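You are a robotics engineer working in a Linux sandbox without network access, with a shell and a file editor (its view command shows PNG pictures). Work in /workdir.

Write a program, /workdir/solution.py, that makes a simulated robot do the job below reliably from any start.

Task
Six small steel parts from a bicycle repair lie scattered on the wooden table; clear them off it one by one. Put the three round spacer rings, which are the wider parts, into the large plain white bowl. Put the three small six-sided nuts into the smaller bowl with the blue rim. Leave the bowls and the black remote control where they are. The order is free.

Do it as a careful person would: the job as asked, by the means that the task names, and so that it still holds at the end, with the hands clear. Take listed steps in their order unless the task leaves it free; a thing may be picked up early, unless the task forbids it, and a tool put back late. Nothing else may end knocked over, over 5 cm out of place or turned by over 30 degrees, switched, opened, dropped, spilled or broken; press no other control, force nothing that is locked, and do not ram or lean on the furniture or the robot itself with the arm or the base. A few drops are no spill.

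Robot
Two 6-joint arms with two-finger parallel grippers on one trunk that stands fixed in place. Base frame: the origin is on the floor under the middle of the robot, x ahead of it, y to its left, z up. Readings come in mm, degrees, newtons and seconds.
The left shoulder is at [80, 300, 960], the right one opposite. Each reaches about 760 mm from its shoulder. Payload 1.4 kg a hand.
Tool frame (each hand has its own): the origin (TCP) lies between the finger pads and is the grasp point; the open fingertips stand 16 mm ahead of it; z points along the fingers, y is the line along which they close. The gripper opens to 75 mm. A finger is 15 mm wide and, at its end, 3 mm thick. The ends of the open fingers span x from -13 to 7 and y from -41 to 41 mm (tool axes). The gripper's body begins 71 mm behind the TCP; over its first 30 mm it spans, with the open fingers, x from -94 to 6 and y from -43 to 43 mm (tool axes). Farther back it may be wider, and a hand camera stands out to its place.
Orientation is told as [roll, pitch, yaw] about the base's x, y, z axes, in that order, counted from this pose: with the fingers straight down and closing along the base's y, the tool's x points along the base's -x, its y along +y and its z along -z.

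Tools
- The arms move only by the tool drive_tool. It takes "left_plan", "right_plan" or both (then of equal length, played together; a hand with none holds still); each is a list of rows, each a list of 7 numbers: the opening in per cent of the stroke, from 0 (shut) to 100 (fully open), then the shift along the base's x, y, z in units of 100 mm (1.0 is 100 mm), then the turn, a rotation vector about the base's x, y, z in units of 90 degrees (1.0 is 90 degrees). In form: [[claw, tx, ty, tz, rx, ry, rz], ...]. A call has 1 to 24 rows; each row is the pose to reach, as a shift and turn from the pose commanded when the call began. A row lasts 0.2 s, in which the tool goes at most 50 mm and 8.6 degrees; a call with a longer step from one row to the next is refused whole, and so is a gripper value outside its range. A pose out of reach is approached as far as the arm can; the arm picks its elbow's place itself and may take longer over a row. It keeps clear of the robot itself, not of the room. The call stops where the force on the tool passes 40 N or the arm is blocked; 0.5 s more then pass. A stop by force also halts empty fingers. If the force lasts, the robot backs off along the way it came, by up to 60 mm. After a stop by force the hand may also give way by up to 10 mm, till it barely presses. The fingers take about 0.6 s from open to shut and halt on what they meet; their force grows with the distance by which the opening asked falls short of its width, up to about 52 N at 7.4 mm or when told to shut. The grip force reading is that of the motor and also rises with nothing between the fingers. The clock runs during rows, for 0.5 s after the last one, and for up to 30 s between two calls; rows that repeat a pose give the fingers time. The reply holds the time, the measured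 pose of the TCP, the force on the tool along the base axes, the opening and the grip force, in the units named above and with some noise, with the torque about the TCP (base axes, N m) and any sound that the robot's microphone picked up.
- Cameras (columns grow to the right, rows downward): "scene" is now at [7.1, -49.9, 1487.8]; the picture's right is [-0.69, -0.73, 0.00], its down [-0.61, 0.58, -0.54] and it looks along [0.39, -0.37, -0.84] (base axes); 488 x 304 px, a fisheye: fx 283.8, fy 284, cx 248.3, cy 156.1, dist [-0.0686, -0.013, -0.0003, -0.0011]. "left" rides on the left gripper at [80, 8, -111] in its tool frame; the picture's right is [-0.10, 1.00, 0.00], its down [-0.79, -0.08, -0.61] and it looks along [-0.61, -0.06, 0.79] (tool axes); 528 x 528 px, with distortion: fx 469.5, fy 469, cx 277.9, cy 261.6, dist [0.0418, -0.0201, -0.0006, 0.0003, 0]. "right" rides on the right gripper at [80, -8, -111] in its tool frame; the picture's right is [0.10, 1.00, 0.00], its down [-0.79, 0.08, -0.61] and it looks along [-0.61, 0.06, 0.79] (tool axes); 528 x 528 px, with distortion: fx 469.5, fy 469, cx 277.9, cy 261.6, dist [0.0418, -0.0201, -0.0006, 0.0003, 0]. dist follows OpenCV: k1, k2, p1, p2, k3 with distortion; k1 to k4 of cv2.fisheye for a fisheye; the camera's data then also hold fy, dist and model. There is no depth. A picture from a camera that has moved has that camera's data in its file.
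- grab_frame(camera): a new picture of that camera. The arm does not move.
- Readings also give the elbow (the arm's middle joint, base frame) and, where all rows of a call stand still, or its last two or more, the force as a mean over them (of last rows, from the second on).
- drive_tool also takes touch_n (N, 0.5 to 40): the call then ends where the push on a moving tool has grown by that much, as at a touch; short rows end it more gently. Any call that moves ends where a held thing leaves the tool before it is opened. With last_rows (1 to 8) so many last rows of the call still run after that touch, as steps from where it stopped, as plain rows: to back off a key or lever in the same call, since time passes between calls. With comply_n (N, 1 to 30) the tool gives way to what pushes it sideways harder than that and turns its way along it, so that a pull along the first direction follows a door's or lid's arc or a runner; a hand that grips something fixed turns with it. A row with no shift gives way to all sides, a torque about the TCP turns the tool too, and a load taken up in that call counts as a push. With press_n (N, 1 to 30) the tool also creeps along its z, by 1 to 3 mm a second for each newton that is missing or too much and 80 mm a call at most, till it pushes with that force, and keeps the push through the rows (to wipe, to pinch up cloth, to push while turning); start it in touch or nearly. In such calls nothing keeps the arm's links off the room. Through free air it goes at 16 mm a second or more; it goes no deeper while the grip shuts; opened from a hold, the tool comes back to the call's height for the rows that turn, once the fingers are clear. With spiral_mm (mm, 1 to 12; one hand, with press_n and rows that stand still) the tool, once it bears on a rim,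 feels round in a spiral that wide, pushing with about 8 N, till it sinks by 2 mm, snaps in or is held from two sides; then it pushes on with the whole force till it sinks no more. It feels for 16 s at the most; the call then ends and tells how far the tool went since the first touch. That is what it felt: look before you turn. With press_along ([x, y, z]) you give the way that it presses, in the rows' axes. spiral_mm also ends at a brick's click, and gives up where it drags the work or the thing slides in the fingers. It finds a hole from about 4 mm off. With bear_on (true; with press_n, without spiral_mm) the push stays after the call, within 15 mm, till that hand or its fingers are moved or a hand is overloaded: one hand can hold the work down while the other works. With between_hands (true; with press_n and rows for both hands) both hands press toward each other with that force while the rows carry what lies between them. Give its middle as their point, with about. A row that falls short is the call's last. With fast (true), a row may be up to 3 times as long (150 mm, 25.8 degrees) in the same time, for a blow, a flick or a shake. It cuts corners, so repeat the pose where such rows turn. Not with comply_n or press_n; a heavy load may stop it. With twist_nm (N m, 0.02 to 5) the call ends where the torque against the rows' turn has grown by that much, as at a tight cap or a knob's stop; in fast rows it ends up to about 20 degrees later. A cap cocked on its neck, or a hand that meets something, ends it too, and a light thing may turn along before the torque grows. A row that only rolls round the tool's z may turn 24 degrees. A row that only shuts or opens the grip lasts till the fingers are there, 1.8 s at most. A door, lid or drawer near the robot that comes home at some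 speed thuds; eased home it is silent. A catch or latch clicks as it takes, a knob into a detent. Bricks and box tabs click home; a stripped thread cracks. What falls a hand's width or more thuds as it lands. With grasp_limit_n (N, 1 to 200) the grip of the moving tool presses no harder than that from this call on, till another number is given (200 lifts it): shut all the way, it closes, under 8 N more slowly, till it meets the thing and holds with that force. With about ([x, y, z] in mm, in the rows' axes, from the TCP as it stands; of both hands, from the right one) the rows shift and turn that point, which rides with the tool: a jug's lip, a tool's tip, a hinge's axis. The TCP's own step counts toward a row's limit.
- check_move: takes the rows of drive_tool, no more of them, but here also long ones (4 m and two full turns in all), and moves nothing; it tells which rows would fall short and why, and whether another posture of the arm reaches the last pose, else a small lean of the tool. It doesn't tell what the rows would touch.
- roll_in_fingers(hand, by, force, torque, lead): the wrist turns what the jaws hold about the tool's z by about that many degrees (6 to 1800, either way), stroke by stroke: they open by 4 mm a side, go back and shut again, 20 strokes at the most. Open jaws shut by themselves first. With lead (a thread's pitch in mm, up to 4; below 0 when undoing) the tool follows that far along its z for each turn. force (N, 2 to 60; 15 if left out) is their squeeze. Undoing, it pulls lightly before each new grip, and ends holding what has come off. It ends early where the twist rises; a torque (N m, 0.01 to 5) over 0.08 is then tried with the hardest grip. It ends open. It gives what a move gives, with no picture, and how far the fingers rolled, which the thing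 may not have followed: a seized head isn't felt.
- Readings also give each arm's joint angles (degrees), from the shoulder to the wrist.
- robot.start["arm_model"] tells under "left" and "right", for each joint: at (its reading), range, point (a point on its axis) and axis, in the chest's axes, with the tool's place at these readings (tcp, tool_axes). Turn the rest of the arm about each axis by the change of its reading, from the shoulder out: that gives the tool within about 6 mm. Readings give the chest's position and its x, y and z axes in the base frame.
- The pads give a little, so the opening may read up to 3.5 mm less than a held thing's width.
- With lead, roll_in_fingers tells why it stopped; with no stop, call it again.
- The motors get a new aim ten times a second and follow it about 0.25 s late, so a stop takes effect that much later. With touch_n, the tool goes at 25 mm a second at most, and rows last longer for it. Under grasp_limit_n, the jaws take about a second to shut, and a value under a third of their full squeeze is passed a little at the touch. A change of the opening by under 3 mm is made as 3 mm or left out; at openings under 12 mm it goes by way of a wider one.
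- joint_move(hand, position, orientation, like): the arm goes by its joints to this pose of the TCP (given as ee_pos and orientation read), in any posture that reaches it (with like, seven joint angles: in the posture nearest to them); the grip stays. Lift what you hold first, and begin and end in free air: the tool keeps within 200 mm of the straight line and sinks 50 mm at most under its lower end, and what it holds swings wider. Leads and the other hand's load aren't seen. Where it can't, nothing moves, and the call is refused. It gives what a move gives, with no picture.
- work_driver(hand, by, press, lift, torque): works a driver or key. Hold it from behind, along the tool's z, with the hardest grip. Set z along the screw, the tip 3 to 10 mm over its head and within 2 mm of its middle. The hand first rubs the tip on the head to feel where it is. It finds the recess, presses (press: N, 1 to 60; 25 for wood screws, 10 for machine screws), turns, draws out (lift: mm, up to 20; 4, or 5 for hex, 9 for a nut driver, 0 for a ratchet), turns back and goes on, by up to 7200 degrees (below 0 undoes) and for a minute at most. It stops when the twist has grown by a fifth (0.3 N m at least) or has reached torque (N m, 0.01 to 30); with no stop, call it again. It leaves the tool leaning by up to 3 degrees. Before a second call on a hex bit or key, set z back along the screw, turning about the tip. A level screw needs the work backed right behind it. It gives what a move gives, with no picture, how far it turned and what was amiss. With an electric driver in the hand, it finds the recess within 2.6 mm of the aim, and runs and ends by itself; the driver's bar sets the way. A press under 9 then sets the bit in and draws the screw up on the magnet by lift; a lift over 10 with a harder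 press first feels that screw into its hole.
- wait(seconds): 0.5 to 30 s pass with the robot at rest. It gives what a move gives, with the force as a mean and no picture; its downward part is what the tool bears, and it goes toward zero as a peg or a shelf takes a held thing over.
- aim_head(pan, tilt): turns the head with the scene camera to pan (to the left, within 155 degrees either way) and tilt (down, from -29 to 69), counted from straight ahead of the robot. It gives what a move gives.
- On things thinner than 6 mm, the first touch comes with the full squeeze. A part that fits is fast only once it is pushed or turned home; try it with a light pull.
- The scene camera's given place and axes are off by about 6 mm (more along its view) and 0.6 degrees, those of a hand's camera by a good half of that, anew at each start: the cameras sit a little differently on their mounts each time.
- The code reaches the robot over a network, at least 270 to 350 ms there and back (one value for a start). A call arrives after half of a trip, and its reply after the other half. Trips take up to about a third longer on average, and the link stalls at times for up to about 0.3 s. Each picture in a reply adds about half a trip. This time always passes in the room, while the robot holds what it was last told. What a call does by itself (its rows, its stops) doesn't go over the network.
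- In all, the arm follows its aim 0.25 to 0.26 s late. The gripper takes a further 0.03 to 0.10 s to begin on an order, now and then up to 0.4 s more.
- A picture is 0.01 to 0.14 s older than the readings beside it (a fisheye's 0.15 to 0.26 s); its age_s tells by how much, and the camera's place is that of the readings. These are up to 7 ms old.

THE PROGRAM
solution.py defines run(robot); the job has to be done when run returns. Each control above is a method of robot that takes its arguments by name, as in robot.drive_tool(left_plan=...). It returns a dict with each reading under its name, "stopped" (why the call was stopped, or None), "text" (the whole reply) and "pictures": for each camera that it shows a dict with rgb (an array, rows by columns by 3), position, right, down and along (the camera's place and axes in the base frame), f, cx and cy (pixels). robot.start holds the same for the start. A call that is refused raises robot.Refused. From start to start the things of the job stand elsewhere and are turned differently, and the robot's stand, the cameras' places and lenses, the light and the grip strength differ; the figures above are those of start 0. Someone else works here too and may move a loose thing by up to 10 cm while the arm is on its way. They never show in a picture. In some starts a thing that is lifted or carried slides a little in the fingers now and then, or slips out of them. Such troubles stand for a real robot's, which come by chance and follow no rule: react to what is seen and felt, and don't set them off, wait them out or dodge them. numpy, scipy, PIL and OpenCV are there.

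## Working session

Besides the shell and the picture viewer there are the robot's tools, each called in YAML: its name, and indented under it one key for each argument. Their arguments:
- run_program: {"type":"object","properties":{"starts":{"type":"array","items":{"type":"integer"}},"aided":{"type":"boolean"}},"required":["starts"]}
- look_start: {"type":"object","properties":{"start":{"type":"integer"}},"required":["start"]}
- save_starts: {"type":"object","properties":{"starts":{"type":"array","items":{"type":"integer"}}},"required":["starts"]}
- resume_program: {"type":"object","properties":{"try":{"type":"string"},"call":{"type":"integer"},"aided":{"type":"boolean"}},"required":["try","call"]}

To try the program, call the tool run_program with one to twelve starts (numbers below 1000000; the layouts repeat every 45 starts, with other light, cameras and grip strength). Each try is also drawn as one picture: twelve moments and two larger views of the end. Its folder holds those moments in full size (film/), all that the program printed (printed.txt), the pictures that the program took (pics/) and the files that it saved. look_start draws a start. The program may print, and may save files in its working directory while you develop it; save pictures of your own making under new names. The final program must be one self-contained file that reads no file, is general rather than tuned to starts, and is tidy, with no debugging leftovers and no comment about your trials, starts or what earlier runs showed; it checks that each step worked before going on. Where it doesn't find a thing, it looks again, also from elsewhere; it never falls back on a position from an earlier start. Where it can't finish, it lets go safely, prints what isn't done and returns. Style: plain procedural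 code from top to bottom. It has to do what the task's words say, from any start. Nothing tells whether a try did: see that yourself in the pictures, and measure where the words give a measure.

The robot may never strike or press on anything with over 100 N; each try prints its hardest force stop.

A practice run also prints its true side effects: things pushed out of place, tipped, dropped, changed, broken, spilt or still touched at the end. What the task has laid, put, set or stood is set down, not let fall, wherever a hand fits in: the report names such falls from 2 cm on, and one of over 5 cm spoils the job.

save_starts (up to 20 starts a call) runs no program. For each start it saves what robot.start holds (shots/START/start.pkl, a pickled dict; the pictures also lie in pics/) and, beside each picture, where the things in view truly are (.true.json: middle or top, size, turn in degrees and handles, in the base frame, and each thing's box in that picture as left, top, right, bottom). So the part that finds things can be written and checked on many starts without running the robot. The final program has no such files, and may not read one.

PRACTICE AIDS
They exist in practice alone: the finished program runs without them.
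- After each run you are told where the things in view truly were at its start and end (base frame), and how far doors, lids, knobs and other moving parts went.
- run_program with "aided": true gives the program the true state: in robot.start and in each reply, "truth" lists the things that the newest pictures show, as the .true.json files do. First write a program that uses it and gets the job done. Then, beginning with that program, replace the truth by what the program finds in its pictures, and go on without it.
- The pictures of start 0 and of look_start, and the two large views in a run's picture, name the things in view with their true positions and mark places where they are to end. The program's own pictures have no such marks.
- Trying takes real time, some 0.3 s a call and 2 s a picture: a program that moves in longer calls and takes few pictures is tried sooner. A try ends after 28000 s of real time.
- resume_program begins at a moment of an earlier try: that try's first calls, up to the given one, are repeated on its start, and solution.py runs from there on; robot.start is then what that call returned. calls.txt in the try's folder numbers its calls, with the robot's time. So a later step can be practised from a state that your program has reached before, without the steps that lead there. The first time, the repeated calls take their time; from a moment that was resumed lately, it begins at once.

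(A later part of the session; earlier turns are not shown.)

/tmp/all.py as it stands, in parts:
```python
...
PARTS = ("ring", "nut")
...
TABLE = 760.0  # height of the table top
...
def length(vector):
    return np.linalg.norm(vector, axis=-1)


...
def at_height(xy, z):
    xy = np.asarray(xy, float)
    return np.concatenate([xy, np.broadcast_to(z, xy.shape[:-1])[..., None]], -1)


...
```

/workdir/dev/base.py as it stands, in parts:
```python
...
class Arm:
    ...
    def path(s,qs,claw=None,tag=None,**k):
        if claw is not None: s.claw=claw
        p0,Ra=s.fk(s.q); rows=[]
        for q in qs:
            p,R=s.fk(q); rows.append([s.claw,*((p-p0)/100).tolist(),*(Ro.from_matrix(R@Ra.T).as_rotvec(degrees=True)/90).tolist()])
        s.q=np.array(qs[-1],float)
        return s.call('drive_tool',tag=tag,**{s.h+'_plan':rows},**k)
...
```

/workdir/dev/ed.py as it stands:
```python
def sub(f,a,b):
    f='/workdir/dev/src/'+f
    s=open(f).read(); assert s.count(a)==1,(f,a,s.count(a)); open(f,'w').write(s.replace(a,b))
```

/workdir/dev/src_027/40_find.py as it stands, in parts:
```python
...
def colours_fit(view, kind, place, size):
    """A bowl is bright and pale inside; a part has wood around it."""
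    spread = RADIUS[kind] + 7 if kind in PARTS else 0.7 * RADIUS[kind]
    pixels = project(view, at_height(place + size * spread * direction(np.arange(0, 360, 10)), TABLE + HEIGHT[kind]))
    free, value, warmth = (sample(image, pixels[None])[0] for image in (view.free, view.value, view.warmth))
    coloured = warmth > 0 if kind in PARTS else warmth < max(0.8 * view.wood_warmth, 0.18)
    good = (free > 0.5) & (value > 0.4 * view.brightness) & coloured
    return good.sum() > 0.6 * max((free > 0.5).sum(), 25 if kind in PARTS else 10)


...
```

View /workdir/view/show.png

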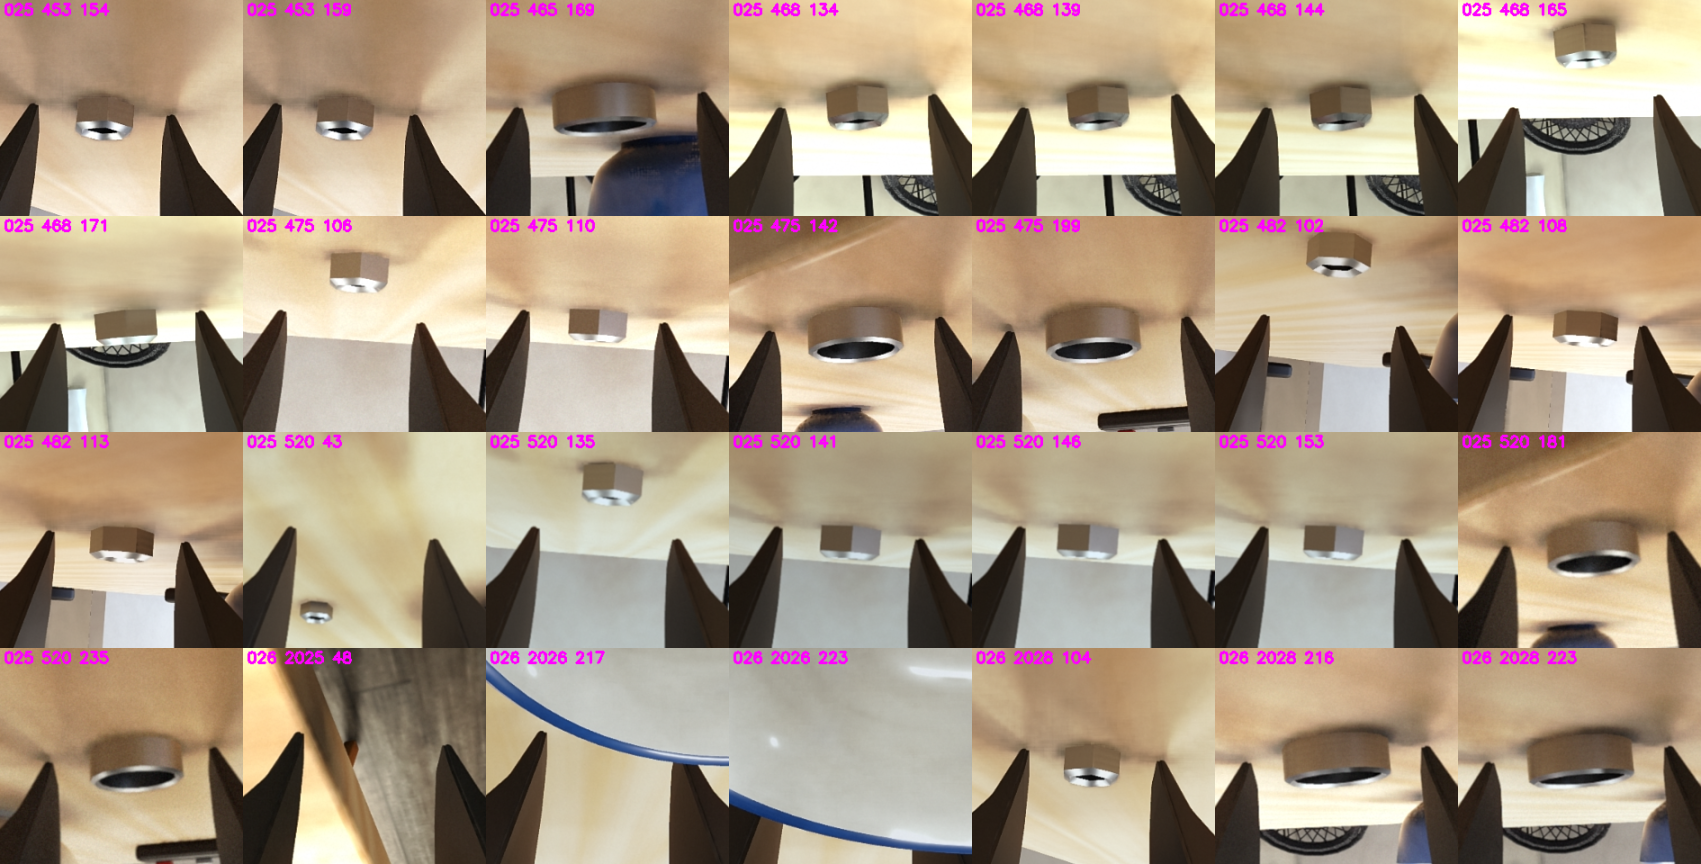

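```bash
cd /workdir/dev; export OMP_NUM_THREADS=1 OPENBLAS_NUM_THREADS=1
python3 - <<'E'
import sys; sys.path.insert(0,'/workdir/dev')
from ed import sub
sub('40_find.py','''    good = (free > 0.5) & (value > 0.4 * view.brightness) & coloured
''','''    shaded = kind in PARTS and length(at_height(place, TABLE) - view.place) < 200  # by the hand itself
    good = (free > 0.5) & (value > (0.15 if shaded else 0.4) * view.brightness) & coloured
''')
E
sed -n '/^ *215 /,$p' ../runs/028_start2038/notes.txt | cut -c1-150 | grep -vE "^ *[0-9]+ look [a-z]+ seen \[[^]]*\]$"; timeout 500 python3 t_close.py "02[78]_*" | grep -E "close-ups|sz"; for a in "2040 208" "2042 48" "2045 48" "2047 47"; do set -- $a; grep -A8 "^ *$2 pick" ../runs/028_start$1/notes.txt | grep -E "pick|NEW" | head -2 | cut -c1-100; done
```

```text
 215 pick left ring 5 [553.   84.9] OK present True width 28.8 elbow 59.2 cost 4.0 open 58.0 head -24 tilt 20
 216 STOPPED drive_tool stopped in row 13 (left hand): the held thing left the tool; the commanded pose is now the measured one
 216 BRING FAILED ring width 0.0 [606.  161.6 903. ]
 222 overview [[560.0, 298.0], [634.0, 162.0], [636.0, -54.0], [732.0, 168.0]]
 238 look left seen ['r7', 'w10', 'r12'] NEW r12 [597.6 147.2]
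 251 pick left ring 7 [562.5 298. ] OK present True width 28.8 elbow 53.6 cost 1.0 open 58.0 head -0 tilt 10
 262 release OK 34.2 head -12 tilt 44 [690.2 163.1 802.3]
 277 pick left ring 12 [597.1 148.4] OK present True width 28.5 elbow 77.8 cost 14.0 open 58.0 head 4 tilt 35
 292 release OK 28.1 head 3 tilt 44 [690.7 161.4 798.8]
 297 overview [[636.0, -56.0], [638.0, 166.0], [700.0, 158.0]]
 311 cpu 82.7
328 close-ups 17 without a part
027 2025 48  nut sz 0.97 sc 0.34 sh 1.00 col 1;
027 2062 149  ring sz 0.97 sc 0.34 sh 0.68 col 0; nut sz 0.84 sc 0.78 sh 1.00 col 0;
 208 pick right ring 9 [561.8  61.7] FAILED present False width 59.4 elbow 46.4
 217 look left seen ['r10'] NEW r10 [480.8  72.2]
  48 pick right nut 1 [ 373.8 -205.1] FAILED present False width 47.0 elbow 129.4
  57 look right seen ['n2', 'r3', 'b6', 'w7', 'n9'] NEW n9 [ 357.1 -281.4]
  48 pick right nut 1 [ 458.6 -337.3] FAILED present False width 47.2 elbow 96.0
  57 look right seen ['n2', 'n6', 'n9'] NEW n9 [ 413.1 -424.3]
  47 pick left nut 0 [ 366.1 -134.7] FAILED present False width 45.1 elbow 39.7
  56 look right seen ['n1', 'b10', 'n11'] NEW n11 [ 417.3 -136.1] GONE n7
```

```bash
cd /workdir; ls; ls dev dev/src; wc -l dev/src/*.py; diff -r dev/src dev/src_027; cat dev/build.sh; cat dev/odd.sh
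```

```text
__pycache__
dev
pics
runs
shots
solution.py
start0
view
dev:
005_start0.obs
005_start14.obs
005_start26.obs
010_start25.res
010_start36.res
012_start22.res
012_start25.res
012_start3.res
012_start6.res
an1.py
an2.py
an3.py
base.py
build.sh
cache
cam.py
collect.py
ed.py
exp1.py
exp2.py
inject.py
kin.py
layouts.py
lib.py
logproxy.py
nt.sh
odd.sh
old_scene.py
reach.py
src
src_013
src_016
src_021
src_022
src_027
t_burn.py
t_cache.py
t_calls.py
t_close.py
t_cmd.py
t_end.py
t_exp1.py
t_far.py
t_find.py
t_gate.py
t_held.py
t_lag.py
t_last.py
t_map.py
t_map2.py
t_map3.py
t_miss.py
t_model.py
t_moves.py
t_over.py
t_plan.py
t_raw.py
t_rel.py
t_replay.py
t_res.py
t_res2.py
t_res3.py
t_res4.py
t_scene.py
t_show.py
t_tip.py
tips.py
vis.py

dev/src:
10_head.py
20_geom.py
25_arm.py
30_cam.py
40_find.py
42_head.py
45_calib.py
50_move.py
60_plan.py
70_job.py
   31 dev/src/10_head.py
   38 dev/src/20_geom.py
  115 dev/src/25_arm.py
   50 dev/src/30_cam.py
  144 dev/src/40_find.py
   57 dev/src/42_head.py
  159 dev/src/45_calib.py
  105 dev/src/50_move.py
  171 dev/src/60_plan.py
  257 dev/src/70_job.py
 1127 total
diff -r dev/src/40_find.py dev/src_027/40_find.py
94,95c94
<     shaded = kind in PARTS and length(at_height(place, TABLE) - view.place) < 200  # by the hand itself
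<     good = (free > 0.5) & (value > (0.15 if shaded else 0.4) * view.brightness) & coloured
---
>     good = (free > 0.5) & (value > 0.4 * view.brightness) & coloured
cd /workdir/dev; cat src/*.py logproxy.py > ../solution.py; python3 -m py_compile ../solution.py && wc -l ../solution.py
cd /workdir/runs; for d in $1; do grep -E -B1 "FAILED|STOPPED|REFUSED|SWEEP|NO ARM" $d/notes.txt | grep -v "^--" | cut -c1-130 | sed "s/^/${d##*start}/"; done
```

```bash
cd /workdir; cat dev/src/10_head.py dev/src/20_geom.py dev/src/25_arm.py dev/src/30_cam.py
```

```text
"""Clears three spacer rings and three nuts off a table, each kind into its bowl.

The head camera finds the things roughly. The hand cameras find them exactly, and their
pictures also calibrate the arms, whose readings are some millimetres and degrees off.
Lengths are in mm and angles in degrees; places are in the base frame.
"""
from types import SimpleNamespace as Record

import cv2
import numpy as np
from scipy import ndimage
from scipy.optimize import minimize
from scipy.spatial.transform import Rotation

# ---------------------------------------------------------------- the things of the job

PARTS = ("ring", "nut")
BOWLS = ("blue bowl", "white bowl")
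BOWL_FOR = {"ring": "white bowl", "nut": "blue bowl"}
PARTS_OF_A_KIND = 3

TABLE = 760.0  # height of the table top
HEIGHT = {"ring": 10.0, "nut": 8.0, "white bowl": 71.0, "blue bowl": 51.0}
RADIUS = {"ring": 17.0, "nut": 10.2, "white bowl": 75.0, "blue bowl": 52.0}
WIDTH = {"ring": 34.0, "nut": 22.0}  # at the widest
REMOTE_HEIGHT = 28.0

# Distances from a thing's middle, and its height over the table at each, as seen from above.
PROFILE = {"ring": ([0, 17.5], [10, 10]), "nut": ([0, 11.5], [8, 8]),
           "white bowl": ([33, 50, 61, 68, 71, 76], [8, 16, 30, 48, 71, 71]),
           "blue bowl": ([23, 36, 43, 47, 48, 53], [7, 13, 23, 36, 51, 51])}


# ---------------------------------------------------------------- geometry

def turn(vector):
    """Rotation matrices from rotation vectors."""
    vector = np.asarray(vector, float)
    flat = Rotation.from_rotvec(vector.reshape(-1, 3), degrees=True).as_matrix()
    return flat.reshape(vector.shape[:-1] + (3, 3))


def turn_vector(matrix):
    return Rotation.from_matrix(matrix).as_rotvec(degrees=True)


def apply(matrix, vector):
    return np.einsum("...ij,...j->...i", matrix, vector)


def length(vector):
    return np.linalg.norm(vector, axis=-1)


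def bearing(vector):
    return np.degrees(np.arctan2(vector[..., 1], vector[..., 0]))


def direction(angle):
    return np.stack([np.cos(np.radians(angle)), np.sin(np.radians(angle))], -1)


def at_height(xy, z):
    xy = np.asarray(xy, float)
    return np.concatenate([xy, np.broadcast_to(z, xy.shape[:-1])[..., None]], -1)


def combinations(*choices):
    return [grid.ravel().astype(float) for grid in np.meshgrid(*choices, indexing="ij")]


# ---------------------------------------------------------------- the model of an arm

JOINTS = [0, 1, 3, 4, 5, 6]  # the third of the seven listed joints does not move
FINGERS_DOWN = np.diag([-1.0, 1.0, -1.0])
PARKED = np.array([-28.0, -10.0, 104.0, 86.0, 90.0, 0.0])  # folded beside the trunk
READY = np.array([0.0, 35.0, 85.0, 45.0, 90.0, 0.0])
STROKE = 75.0
PAD = np.array([-1.5, 0.0, 9.0])  # where the fingers meet a part, in the tool's axes
TIP = np.array([6.6, 0.0, 16.0])  # the fingertips' lowest edge

# With its elbow nearly straight an arm moves sloppily and reads its friction as a large force.
ELBOW = 2
BENT, STRETCHED = 40.0, 26.0  # the least elbow angle: as a rule, and where reach demands it

# How far an arm's readings may be off: the zeros of six joints, the sag of three,
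# the camera's shift and turn on its mount, and the whole arm's shift and lean against the table.
ERROR_SIZES = np.array([0.7, 1, 1, 2, 2, 2] + [0.6] * 3 + [3.5] * 3 + [0.4] * 3 + [6, 6, 2] + [0.7] * 2)
LEAN_ABOUT = np.array([500.0, 0.0, TABLE])
NO_ERRORS = np.zeros(len(ERROR_SIZES))


def tool_axes(heading, tilt):
    """The tool with level fingertips that lean forward by tilt, towards heading."""
    return turn(np.multiply.outer(heading, [0, 0, 1])) @ turn(np.multiply.outer(tilt, [0, -1, 0])) @ FINGERS_DOWN


def read_pose(reply, side):
    axes = Rotation.from_euler("xyz", reply[side + "_orientation"], degrees=True).as_matrix() @ FINGERS_DOWN
    return np.array(reply[side + "_ee_pos"], float), axes


def make_arm(start, index, side):
    model = {key: np.array(value, float) for key, value in start["arm_model"][side].items()}
    chest, axis = np.array(start["chest position"]), model["axis"][JOINTS]
    limits = model["range"][JOINTS] + [2, -2]
    place, axes = read_pose(start, side)
    camera = make_view(start["pictures"][side])
    return Record(
        index=index, side=side, zero=model["at"][JOINTS], axis=axis / length(axis)[:, None], limits=limits,
        point=model["point"][JOINTS] + chest, tcp=model["tcp"] + chest,
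        axes=Rotation.from_matrix(model["tool_axes"].T).as_matrix(),
        camera_place=(camera.place - place) @ axes, camera_axes=axes.T @ camera.axes,
        joints=model["at"][JOINTS], command=model["at"][JOINTS], width=start[side + "_width"],
        opening=STROKE, errors=NO_ERRORS, views=0, linked=False)


def reach_to(arm, spots):
    """How far spots of the table lie from an arm's shoulder, seen from above."""
    return length(spots - arm.point[0, :2])


def heading_to(arm, spot):
    return bearing(spot - arm.point[0, :2])


def chain(arm, joints):
    """The tool's place and axes, then each joint's axis and a point on it."""
    rotation = np.broadcast_to(np.eye(3), joints.shape[:-1] + (3, 3))
    shift, axes, points = 0.0, [], []
    for index, (axis, point) in enumerate(zip(arm.axis, arm.point)):
        axes.append(rotation @ axis)
        points.append(rotation @ point + shift)
        rotation = rotation @ turn(np.multiply.outer(joints[..., index] - arm.zero[index], axis))
        shift = points[-1] - rotation @ point
    return rotation @ arm.tcp + shift, rotation @ arm.axes, np.stack(axes, -2), np.stack(points, -2)


def true_chain(arm, joints, errors):
    """The same for an arm whose readings are off by these errors."""
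    points = chain(arm, joints)[3]
    bent = joints + errors[..., :6]
    bent[..., 1:4] += errors[..., 6:9] * length((points[..., 5:, :] - points[..., 1:4, :])[..., :2]) / 500
    place, axes, *rest = chain(arm, bent)
    lean = turn(at_height(errors[..., 18:], 0.0))
    return apply(lean, place - LEAN_ABOUT) + LEAN_ABOUT + errors[..., 15:18], lean @ axes, *rest


def true_pose(arm, joints):
    return true_chain(arm, joints, arm.errors)[:2]


def camera_pose(arm, place, axes, errors):
    return (place + apply(axes, arm.camera_place + errors[..., 9:12]),
            axes @ turn(errors[..., 12:15]) @ arm.camera_axes)


def solve_joints(arm, place, axes, seed, errors, limits):
    """Joint angles that bring the tool as near as it gets to poses, and by how much it misses."""
    joints = np.broadcast_to(seed, place.shape[:-1] + (6,))
    for _ in range(20):
        at, at_axes, axis, point = true_chain(arm, joints, errors)
        miss = np.concatenate([place - at, 3 * turn_vector(axes @ at_axes.swapaxes(-1, -2))], -1)
        slopes = np.concatenate([np.radians(np.cross(axis, at[..., None, :] - point)), 3 * axis], -1)
        pull = apply(slopes, miss)
        slopes[((joints <= limits[:, 0]) & (pull < 0)) | ((joints >= limits[:, 1]) & (pull > 0))] = 0
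        normal = slopes @ slopes.swapaxes(-1, -2) + np.multiply.outer(0.005 + 0.04 * length(miss), np.eye(6))
        step = np.linalg.solve(normal, apply(slopes, miss)[..., None])[..., 0]
        joints = np.clip(joints + step / np.maximum(np.abs(step).max(-1, keepdims=True) / 25, 1), *limits.T)
    return joints, length(miss)


def joints_for(arm, place, axes, seed=None, elbow=BENT):
    """What the joints have to read for the tool to be truly at these poses, and the miss."""
    if seed is None:
        seed = READY + np.multiply.outer(heading_to(arm, place[..., :2]) * arm.axis[0, 2], np.eye(6)[0])
    limits = arm.limits.copy()
    limits[ELBOW, 0] = elbow
    return solve_joints(arm, place, axes, seed, arm.errors, limits)


def joints_read(arm, place, axes, seed):
    """The joint angles behind a pose that the robot has read; poses come with finer digits."""
    return solve_joints(arm, place, axes, seed, NO_ERRORS, arm.limits + [-2, 2])[0]


# ---------------------------------------------------------------- cameras

def make_view(picture):
    """A picture and its camera. Wood has warmth; steel and china have next to none."""
    rgb = cv2.GaussianBlur(np.asarray(picture["rgb"], np.float32), (0, 0), 0.6)
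    value = rgb.max(2)
    warmth = np.log((0.6 * rgb[..., 0] + 0.4 * rgb[..., 1] + 12) / (rgb[..., 2] + 12))
    brightness = np.percentile(value, 90)
    patches = ndimage.label(value < 0.42 * brightness)[0]
    gripper = np.isin(patches, patches[-1]) & (patches > 0)
    return Record(
        value=value, whiteness=rgb.min(2), free=~ndimage.binary_dilation(gripper, iterations=4),
        warmth=warmth, light=np.log(rgb.mean(2) + 25), brightness=brightness,
        wood_warmth=np.percentile(warmth[value > 0.5 * brightness], 80),
        place=np.array(picture["position"], float),
        axes=Rotation.from_matrix(np.array([picture["right"], picture["down"], picture["along"]]).T).as_matrix(),
        focal=np.array([picture["f"], picture.get("fy", picture["f"])], float),
        centre=np.array([picture["cx"], picture["cy"]], float),
        dist=np.array(picture.get("dist", [0.0] * 5), float), fisheye=picture.get("model") == "fisheye")


def project(view, points):
    """Pixels at which points appear."""
    seen = (np.asarray(points, float) - view.place) @ view.axes
    flat = seen[..., :2] / np.maximum(seen[..., 2:], 1.0)
    square = flat[..., :1] ** 2 + flat[..., 1:] ** 2 + 1e-12
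    if view.fisheye:
        angle = np.arctan(np.sqrt(square))
        stretch = angle * np.polyval([*view.dist[3::-1], 1], angle ** 2) / np.sqrt(square)
    else:
        stretch = np.polyval([view.dist[1], view.dist[0], 1], np.minimum(square, 1.2))
    return view.centre + view.focal * flat * stretch


def sample(image, pixels):
    """An image's values at rows and columns of pixels; NaN outside the picture."""
    pixels = np.clip(pixels, -50, 5000).astype(np.float32)
    return cv2.remap(np.asarray(image, np.float32), pixels, None, cv2.INTER_LINEAR,
                     borderMode=cv2.BORDER_CONSTANT, borderValue=(np.nan,) * 4)


def sight_lines(view, pixels):
    """Lines of sight through pixels, in the camera's axes."""
    flat = (np.asarray(pixels, float) - view.centre) / view.focal
    for _ in range(8):
        flat = flat + (pixels - project(view, view.place + at_height(flat, 1.0) @ view.axes.T * 100)) / view.focal
    lines = at_height(flat, 1.0)
    return lines / length(lines)[..., None]
```

```bash
cd /workdir; sh dev/build.sh; cat dev/src/40_find.py dev/src/42_head.py dev/src/45_calib.py
```

```text
1206 ../solution.py


# ---------------------------------------------------------------- finding things in a picture

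SIGHT_RANGE = 520.0  # how far off a hand camera still makes out a part

# The edge by which a thing is found: its radius, and how much warmer the colour is outside it.
EDGE_RADIUS = {"ring": 17.0, "nut": 9.5, "white bowl": 75.0, "blue bowl": 49.0}
EDGE_STEP = {"ring": 0.05, "nut": 0.05, "white bowl": 0.025, "blue bowl": -0.05}

# How well an edge has to match and what share of it has to show; it takes more to believe in a new thing.
LEAST = {"ring": Record(score=0.7, share=0.7, new_score=0.82, new_share=0.9),
         "nut": Record(score=0.7, share=0.7, new_score=0.82, new_share=0.9),
         "white bowl": Record(score=0.5, share=0.4, new_score=0.55, new_share=0.7),
         "blue bowl": Record(score=0.75, share=0.4, new_score=0.9, new_share=0.7)}

# How far an outline's size may be off; a glint can cut off one side of a part.
SIZE_ERROR = {"ring": 0.23, "nut": 0.23, "white bowl": 0.13, "blue bowl": 0.13}


def outline(kind, yaw, count):
    """Points of the edge that shows best: a part's top face, a bowl's rim. Yaw is a flat's normal."""
    angle = (np.arange(count) + 0.5) * 360 / count
    radius = EDGE_RADIUS[kind] / (np.cos(np.radians(angle % 60 - 30)) if kind == "nut" else np.ones(count))
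    return radius[:, None] * direction(angle + yaw - 30)


def edge_slopes(view, blur):
    """Slopes of warmth and light along columns and rows; NaN on the gripper."""
    slopes = [ndimage.gaussian_filter(image, blur, order) * np.hypot(blur, 1)
              for image in (view.warmth, view.light) for order in ((0, 1), (1, 0))]
    return np.where(view.free[..., None], np.stack(slopes, -1), np.nan).astype(np.float32)


def outline_match(view, slopes, kind, outlines, softness=1.0):
    """How well outlines follow edges with warmer ground outside, and the share of each in view."""
    pixels = project(view, at_height(outlines, TABLE + HEIGHT[kind]))
    along = np.roll(pixels, -1, 1) - np.roll(pixels, 1, 1)
    along /= length(along)[..., None] + 1e-9
    outward = along[..., ::-1] * [-1, 1]
    found = sample(slopes, pixels) / softness
    warmer = (found[..., :2] * outward).sum(-1)
    across, lengthwise = (np.abs((found[..., 2:] * way).sum(-1)) for way in (outward, along))
    evidence = np.tanh(warmer / EDGE_STEP[kind]) + 0.5 * (np.tanh(across / 0.1) - np.tanh(lengthwise / 0.1))
    share = np.isfinite(evidence).mean(-1)
    return np.nan_to_num(evidence).mean(-1) / np.maximum(share, 0.45), share


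def fit_outline(view, slopes, kind, near, size):
    """Fits place, size and yaw of one thing, starting near it."""
    def match(values, softness):
        points = values[:2] + values[2] * outline(kind, values[3], 120)
        return [value[0] for value in outline_match(view, slopes, kind, points[None], softness)]

    def misfit(values):
        return -match(values, 2.5)[0]

    yaws = range(0, 60, 10) if kind == "nut" else [0]
    start = min((np.r_[near, size * factor, yaw] for factor in (0.96, 1, 1.04) for yaw in yaws), key=misfit)
    simplex = start + np.vstack([np.zeros(4), np.diag([1.0, 1.0, 0.02, 6.0])])
    best = minimize(misfit, start, method="Nelder-Mead",
                    options={"initial_simplex": simplex, "xatol": 0.1, "fatol": 1e-3, "maxfev": 250}).x
    score, share = match(best, 1.0)
    return Record(kind=kind, place=best[:2], size=best[2], yaw=best[3], score=score, share=share)


def rough_outlines(view, slopes, kind, slack):
    """Places and sizes, best first, at which a round outline fits. Slack is the doubt about size."""
    stride, beyond, spacing = (3, 0, 0.14) if kind in PARTS else (6, 90, 0.05)
    rows, columns = view.value.shape
    pixels = np.stack(np.meshgrid(np.arange(-beyond, columns + beyond, stride),
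                                  np.arange(-beyond, rows + beyond, stride)), -1)
    lines = sight_lines(view, pixels) @ view.axes.T
    distance = (TABLE + HEIGHT[kind] - view.place[2]) / np.minimum(lines[..., 2], -1e-6)
    places = view.place[:2] + distance[..., None] * lines[..., :2]
    near = (distance > 0) & (distance < SIGHT_RANGE) & (lines[..., 2] < -0.28)
    if not near.any():
        return []
    sizes = np.exp(spacing * np.arange(-int(slack / spacing), int(slack / spacing) + 1))
    score = np.zeros(sizes.shape + near.shape)
    for layer, size in zip(score, sizes):
        layer[near] = outline_match(view, slopes, kind, places[near, None] + size * outline(kind, 0, 18))[0]
    peaks = np.argwhere((score == ndimage.maximum_filter(score, (1, 7, 7))) & (score > 0.35))
    peaks = peaks[np.argsort(-score[tuple(peaks.T)])]
    return [(places[row, column], sizes[layer]) for layer, row, column in peaks]


def colours_fit(view, kind, place, size):
    """A bowl is bright and pale inside; a part has wood around it."""
    spread = RADIUS[kind] + 7 if kind in PARTS else 0.7 * RADIUS[kind]
    pixels = project(view, at_height(place + size * spread * direction(np.arange(0, 360, 10)), TABLE + HEIGHT[kind]))
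    free, value, warmth = (sample(image, pixels[None])[0] for image in (view.free, view.value, view.warmth))
    coloured = warmth > 0 if kind in PARTS else warmth < max(0.8 * view.wood_warmth, 0.18)
    shaded = kind in PARTS and length(at_height(place, TABLE) - view.place) < 200  # by the hand itself
    good = (free > 0.5) & (value > (0.15 if shaded else 0.4) * view.brightness) & coloured
    return good.sum() > 0.6 * max((free > 0.5).sum(), 25 if kind in PARTS else 10)


def hides(view, thing, kind, place, rim=0.0):
    """Whether a thing lies in the way from the camera to the top of another of this kind."""
    top = at_height(place, TABLE + HEIGHT[kind])
    heights = TABLE + HEIGHT[thing.kind] * np.array([0.5, 0.75, 1.0])
    passed = view.place + np.outer((heights - view.place[2]) / (top[2] - view.place[2]), top - view.place)
    return (length(passed[:, :2] - thing.place) < (RADIUS[thing.kind] + rim) * np.array([0.9, 0.97, 1])).any()


def find_things(view, kinds, slack, bowls):
    """Fits of all things of these kinds that a hand camera shows, apart from the known bowls' contents."""
    coarse, fine = edge_slopes(view, 1.8 if kinds is PARTS else 3.0), edge_slopes(view, 1.0)
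    found = []
    for kind in kinds:
        others = [bowl for bowl in bowls if bowl.kind != kind]
        fits = []
        for place, size in rough_outlines(view, coarse, kind, slack):
            hidden = any(hides(view, thing, kind, place) for thing in others + found)
            if len(fits) < (8 if kind in PARTS else 3) and not hidden and colours_fit(view, kind, place, size):
                fits.append(fit_outline(view, fine, kind, place, size))
        for fit in sorted(fits, key=lambda fit: -fit.score):
            least, size_error = LEAST[kind], abs(np.log(max(fit.size, 0.1)))
            sound = fit.score > least.score and fit.share > least.share and size_error < SIZE_ERROR[kind]
            fit.certain = fit.score > least.new_score and fit.share > least.new_share and size_error < slack + 0.07
            second_bowl = kind in BOWLS and any(other.kind == kind for other in found)
            hidden = any(hides(view, thing, kind, fit.place, 3.0) for thing in others + found)
            if sound and not second_bowl and not hidden:
                found.append(fit)
    return found


def find_fingertip(view, guess):
    """The pixel of a dark fingertip that points up in the picture, against a bright ground."""
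    column, row = np.round(guess).astype(int)
    box = view.value[max(row - 35, 0):row + 55, max(column - 40, 0):column + 40]
    if box.shape != (90, 80):
        return None
    dark, bright = np.percentile(box[60:], 10), np.median(box[:20])
    patches = ndimage.label(box < (dark + bright) / 2)[0]
    lowest = patches[-1][patches[-1] > 0]
    if bright < dark + 70 or not len(lowest):
        return None
    finger = patches == np.bincount(lowest).argmax()
    top = np.argmax(finger.sum(1) >= 3)
    if not 3 <= top <= 65 or finger[top + 2].sum() > 16 or finger[top + 14].sum() > 30:
        return None
    return np.array([column - 40 + np.nonzero(finger[top + 1:top + 5])[1].mean(), row - 35 + top - 0.5])


# ---------------------------------------------------------------- the map of the table

CELL = 2.0
CELLS = np.stack(np.meshgrid(np.arange(100, 1100, CELL), np.arange(-800, 800, CELL), indexing="ij"), -1)


def disc(radius):
    size = 2 * round(radius / CELL) + 1
    return cv2.getStructuringElement(cv2.MORPH_ELLIPSE, (size, size))


def map_value(chart, places):
    index = np.rint((places[..., :2] - CELLS[0, 0]) / CELL).astype(int)
    return chart[np.clip(index[..., 0], 0, chart.shape[0] - 1), np.clip(index[..., 1], 0, chart.shape[1] - 1)]


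def on_map(view, image):
    return np.nan_to_num(sample(image, project(view, at_height(CELLS, TABLE + 5))))


def is_table(world, places):
    return map_value(world.table, places) & ~map_value(world.remote, places)


def largest_patch(mask):
    patches = ndimage.label(mask)[0]
    return ((patches == np.bincount(patches[patches > 0], minlength=1).argmax()) & mask).astype(np.uint8)


def map_table(world, view):
    """Maps the table and the remote control on it. Overexposure can turn the table's wood white."""
    value, whiteness, warmth = (on_map(view, image) for image in (view.value, view.whiteness, view.warmth))
    wood = (whiteness > 0.68 * np.percentile(whiteness, 85)) & ((warmth > 0.03) | (whiteness > 240))
    wood = largest_patch(cv2.morphologyEx(wood.astype(np.uint8), cv2.MORPH_OPEN, disc(8)) > 0)
    # The top is a rectangle, though shadows notch its edges and stools stick out from under them.
    top = np.outer(*(ndimage.binary_fill_holes(count > 0.6 * count.max()) for count in (wood.sum(1), wood.sum(0))))
    in_sight = np.zeros_like(wood)
    if (wood & top).any():
        cv2.fillConvexPoly(in_sight, cv2.convexHull(cv2.findNonZero(wood & top)), 1)
    inner = cv2.erode(in_sight, disc(10), borderValue=0) > 0
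    black = (inner & (value < 0.5 * np.percentile(value, 85))).astype(np.uint8)
    remote = largest_patch(cv2.morphologyEx(black, cv2.MORPH_CLOSE, disc(20)) > 0)
    world.table = cv2.dilate(top.astype(np.uint8), disc(16)) > 0
    world.remote = cv2.dilate(remote * (remote.sum() * CELL ** 2 > 4000), disc(16)) > 0
    return inner & ~world.remote


def odd_spots(view, ground):
    """Spots that are darker or colder than the ground around them, by more than the wood's grain is."""
    oddness = 0.0
    for image, weight in ((on_map(view, view.light), 1.0), (on_map(view, view.warmth), 0.5)):
        oddness += weight * (cv2.morphologyEx(image * ground, cv2.MORPH_CLOSE, disc(24)) - image) * ground
    oddness = cv2.GaussianBlur(oddness, (0, 0), 8 / CELL)
    least = min(0.015 + 2 * np.percentile(oddness[ground], 90), 0.125)
    return list(CELLS[(oddness == cv2.dilate(oddness, disc(30))) & (oddness > least)])


# ---------------------------------------------------------------- calibration
# Every sighting of a thing or a fingertip gives three linear equations in the errors of
# the arm that saw it and in the thing's place. All of them are solved together.

FIRST_VIEWS = 3  # views of parts that an arm needs before its places are trusted


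def make_sighting(arm, view, line, distance, depth_doubt, point, in_tool):
    """Equations which say that a point, of the room or the tool, lies on a line of sight."""
    trials = arm.errors + np.vstack([NO_ERRORS, np.diag(0.1 * ERROR_SIZES)])
    place, axes = true_chain(arm, view.joints, trials)[:2]
    camera, camera_axes = camera_pose(arm, place, axes, trials)
    depth = np.outer(line, line)
    weight = (np.eye(3) - depth) / (0.5 + 0.0015 * distance) + depth / (depth_doubt * distance)
    target = place + axes @ point if in_tool else point
    miss = (apply(camera_axes.swapaxes(1, 2), target - camera) - distance * line) @ weight
    by_errors = (miss[1:] - miss[0]).T / (0.1 * ERROR_SIZES)
    by_place = (0 if in_tool else 1) * weight @ camera_axes[0].T[:, :2]
    return Record(arm=arm, thing=None, by_errors=by_errors, by_place=by_place, trust=1.0,
                  value=by_errors @ arm.errors + by_place @ point[:2] - miss[0])


def equations(world, sighting, thing):
    """A sighting's three rows in the whole system."""
    count = len(ERROR_SIZES)
    rows = np.zeros((3, 2 * count + 2 * len(world.things)))
    rows[:, sighting.arm.index * count:][:, :count] = sighting.by_errors
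    if thing is not None:
        rows[:, 2 * count + 2 * thing.index:][:, :2] = sighting.by_place
    return rows


def calibrate(world):
    """Least squares over all sightings, with less trust in those that disagree."""
    rows = np.array([equations(world, sighting, sighting.thing) for sighting in world.sightings])
    values = np.array([sighting.value for sighting in world.sightings])
    trust = np.array([sighting.trust for sighting in world.sightings])
    prior = np.diag(np.r_[ERROR_SIZES ** -2, ERROR_SIZES ** -2, np.full(2 * len(world.things), 1e-9)])
    for _ in range(5):
        weighted = (rows * trust[:, None, None]).reshape(-1, len(prior))
        world.doubt = np.linalg.inv(prior + weighted.T @ rows.reshape(-1, len(prior)))
        world.unknowns = world.doubt @ weighted.T @ values.ravel()
        trust = 1 / (1 + (length(rows @ world.unknowns - values) / 3) ** 2)
    errors, places = np.split(world.unknowns, [2 * len(ERROR_SIZES)])
    for arm, value in zip(world.arms, errors.reshape(2, -1)):
        arm.errors = value
    for thing, value in zip(world.things, places.reshape(-1, 2)):
        thing.place = value
    for sighting, value in zip(world.sightings, trust):
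        sighting.trust = value


def surprise(world, sighting, thing):
    """By how many standard deviations a sighting misses a known thing."""
    rows = equations(world, sighting, thing)
    miss = rows @ world.unknowns - sighting.value
    return np.sqrt(miss @ np.linalg.solve(np.eye(3) + rows @ world.doubt @ rows.T, miss))


def place_camera(arm, view):
    view.place, view.axes = camera_pose(arm, *true_pose(arm, view.joints), arm.errors)


def note_fingertips(world, arm, view):
    place, axes = true_pose(arm, view.joints)
    for side in (-1, 1) if arm.width > 14 else ():
        tip = np.array([6.6, side * (arm.width / 2 + 1.5), 13.7])
        pixel = find_fingertip(view, project(view, place + axes @ tip))
        if pixel is not None:
            distance = length(tip - arm.camera_place)
            world.sightings.append(make_sighting(arm, view, sight_lines(view, pixel), distance, 1.0, tip, True))
            calibrate(world)


def mark_jaws(arm, view):
    """Between open fingers the view is free, however dark it is there; a held part covers it."""
    place, axes = true_pose(arm, view.joints)
    column, row = project(view, place + axes @ PAD)
    radius = view.focal[0] * (arm.width / 2 + (-3 if arm.opening else 7)) / length(PAD - arm.camera_place)
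    rows, columns = np.indices(view.free.shape)
    view.free[np.hypot(rows - row, columns - column) < radius] = arm.opening > 0


def note_things(world, arm, view, fits):
    """Enters what a picture shows: as a known thing where one fits, else as a new one."""
    waiting = []
    for fit in fits:
        top = at_height(fit.place, TABLE + HEIGHT[fit.kind])
        seen = (top - view.place) @ view.axes / fit.size
        depth_doubt = (0.05 if fit.kind in PARTS else 0.012) / fit.share ** 2
        waiting.append((fit, make_sighting(arm, view, seen / length(seen), length(seen), depth_doubt, top, False)))
    while waiting:
        pairs = [(surprise(world, sighting, thing), index, thing)
                 for index, (fit, sighting) in enumerate(waiting) for thing in on_table(world, fit.kind)
                 if thing.seen_in is not view and (arm.linked or thing.kind in BOWLS or arm.side in thing.seen_by)]
        size, index, thing = min(pairs, key=lambda pair: pair[0], default=(np.inf, 0, None))
        fit, sighting = waiting.pop(index if size < 6 else 0)
        if size >= 6:
            if not fit.certain:
                continue
            for old in on_table(world, *PARTS) if fit.kind in PARTS else on_table(world, fit.kind):
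                old.present = fit.kind in PARTS and (old.seen_in is view or length(old.place - fit.place) > 18)
            thing = Record(kind=fit.kind, index=len(world.things), present=True, seen_by=set(), tries=0)
            world.things.append(thing)
        sighting.thing, thing.yaw, thing.seen_in = thing, fit.yaw, view
        thing.seen_by.add(arm.side)
        for each in world.arms:
            each.linked |= len(thing.seen_by) == 2
        world.sightings.append(sighting)
        calibrate(world)


def on_table(world, *kinds):
    return [thing for thing in world.things if thing.present and thing.kind in kinds]


def plainly_in_view(world, view, thing):
    """Whether a picture would surely show a thing if it still lay at its place."""
    edge = at_height(thing.place + (RADIUS[thing.kind] + 5) * direction(np.arange(0, 360, 15)),
                     TABLE + HEIGHT[thing.kind])
    way = edge.mean(0) - view.place
    covered = any(hides(view, bowl, thing.kind, thing.place, RADIUS[thing.kind] + 5)
                  for bowl in on_table(world, *BOWLS) if HEIGHT[bowl.kind] > HEIGHT[thing.kind])
    share = (sample(view.free, project(view, edge)[None]) > 0.5).mean()
    near_and_steep = length(way) < min(0.85 * SIGHT_RANGE, -2.2 * way[2])
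    return share > (0.95 if thing.kind in PARTS else 0.8) and near_and_steep and not covered


def forget_missing(world, view):
    """Drops things that a picture should have shown, and parts that are only a glint under a bowl's rim."""
    for thing in on_table(world, *BOWLS, *PARTS):
        thing.present = thing.seen_in is view or not plainly_in_view(world, view, thing)
    for bowl in on_table(world, *BOWLS):
        for part in on_table(world, *PARTS):
            part.present = length(part.place - bowl.place) > 0.9 * RADIUS[bowl.kind]


def look(world, arm):
    """Takes a picture with a hand camera and brings the calibration and the things up to date."""
    rest(world, arm)
    view = make_view(world.robot.grab_frame(camera=arm.side)["pictures"][arm.side])
    axes = view.axes @ arm.camera_axes.T
    view.joints = joints_read(arm, view.place - axes @ arm.camera_place, axes, arm.joints)
    place_camera(arm, view)
    if arm.opening:
        note_fingertips(world, arm, view)
    place_camera(arm, view)
    mark_jaws(arm, view)
    calibrated = arm.views >= FIRST_VIEWS
    for kinds in (BOWLS, PARTS) if calibrated else (PARTS,):
        fits = find_things(view, kinds, 0.06 if calibrated else 0.16, known_bowls(world))
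        note_things(world, arm, view, [fit for fit in fits if is_table(world, fit.place)])
        place_camera(arm, view)
    if calibrated:
        forget_missing(world, view)
    arm.views += any(thing.seen_in is view for thing in world.things)
    return view
```

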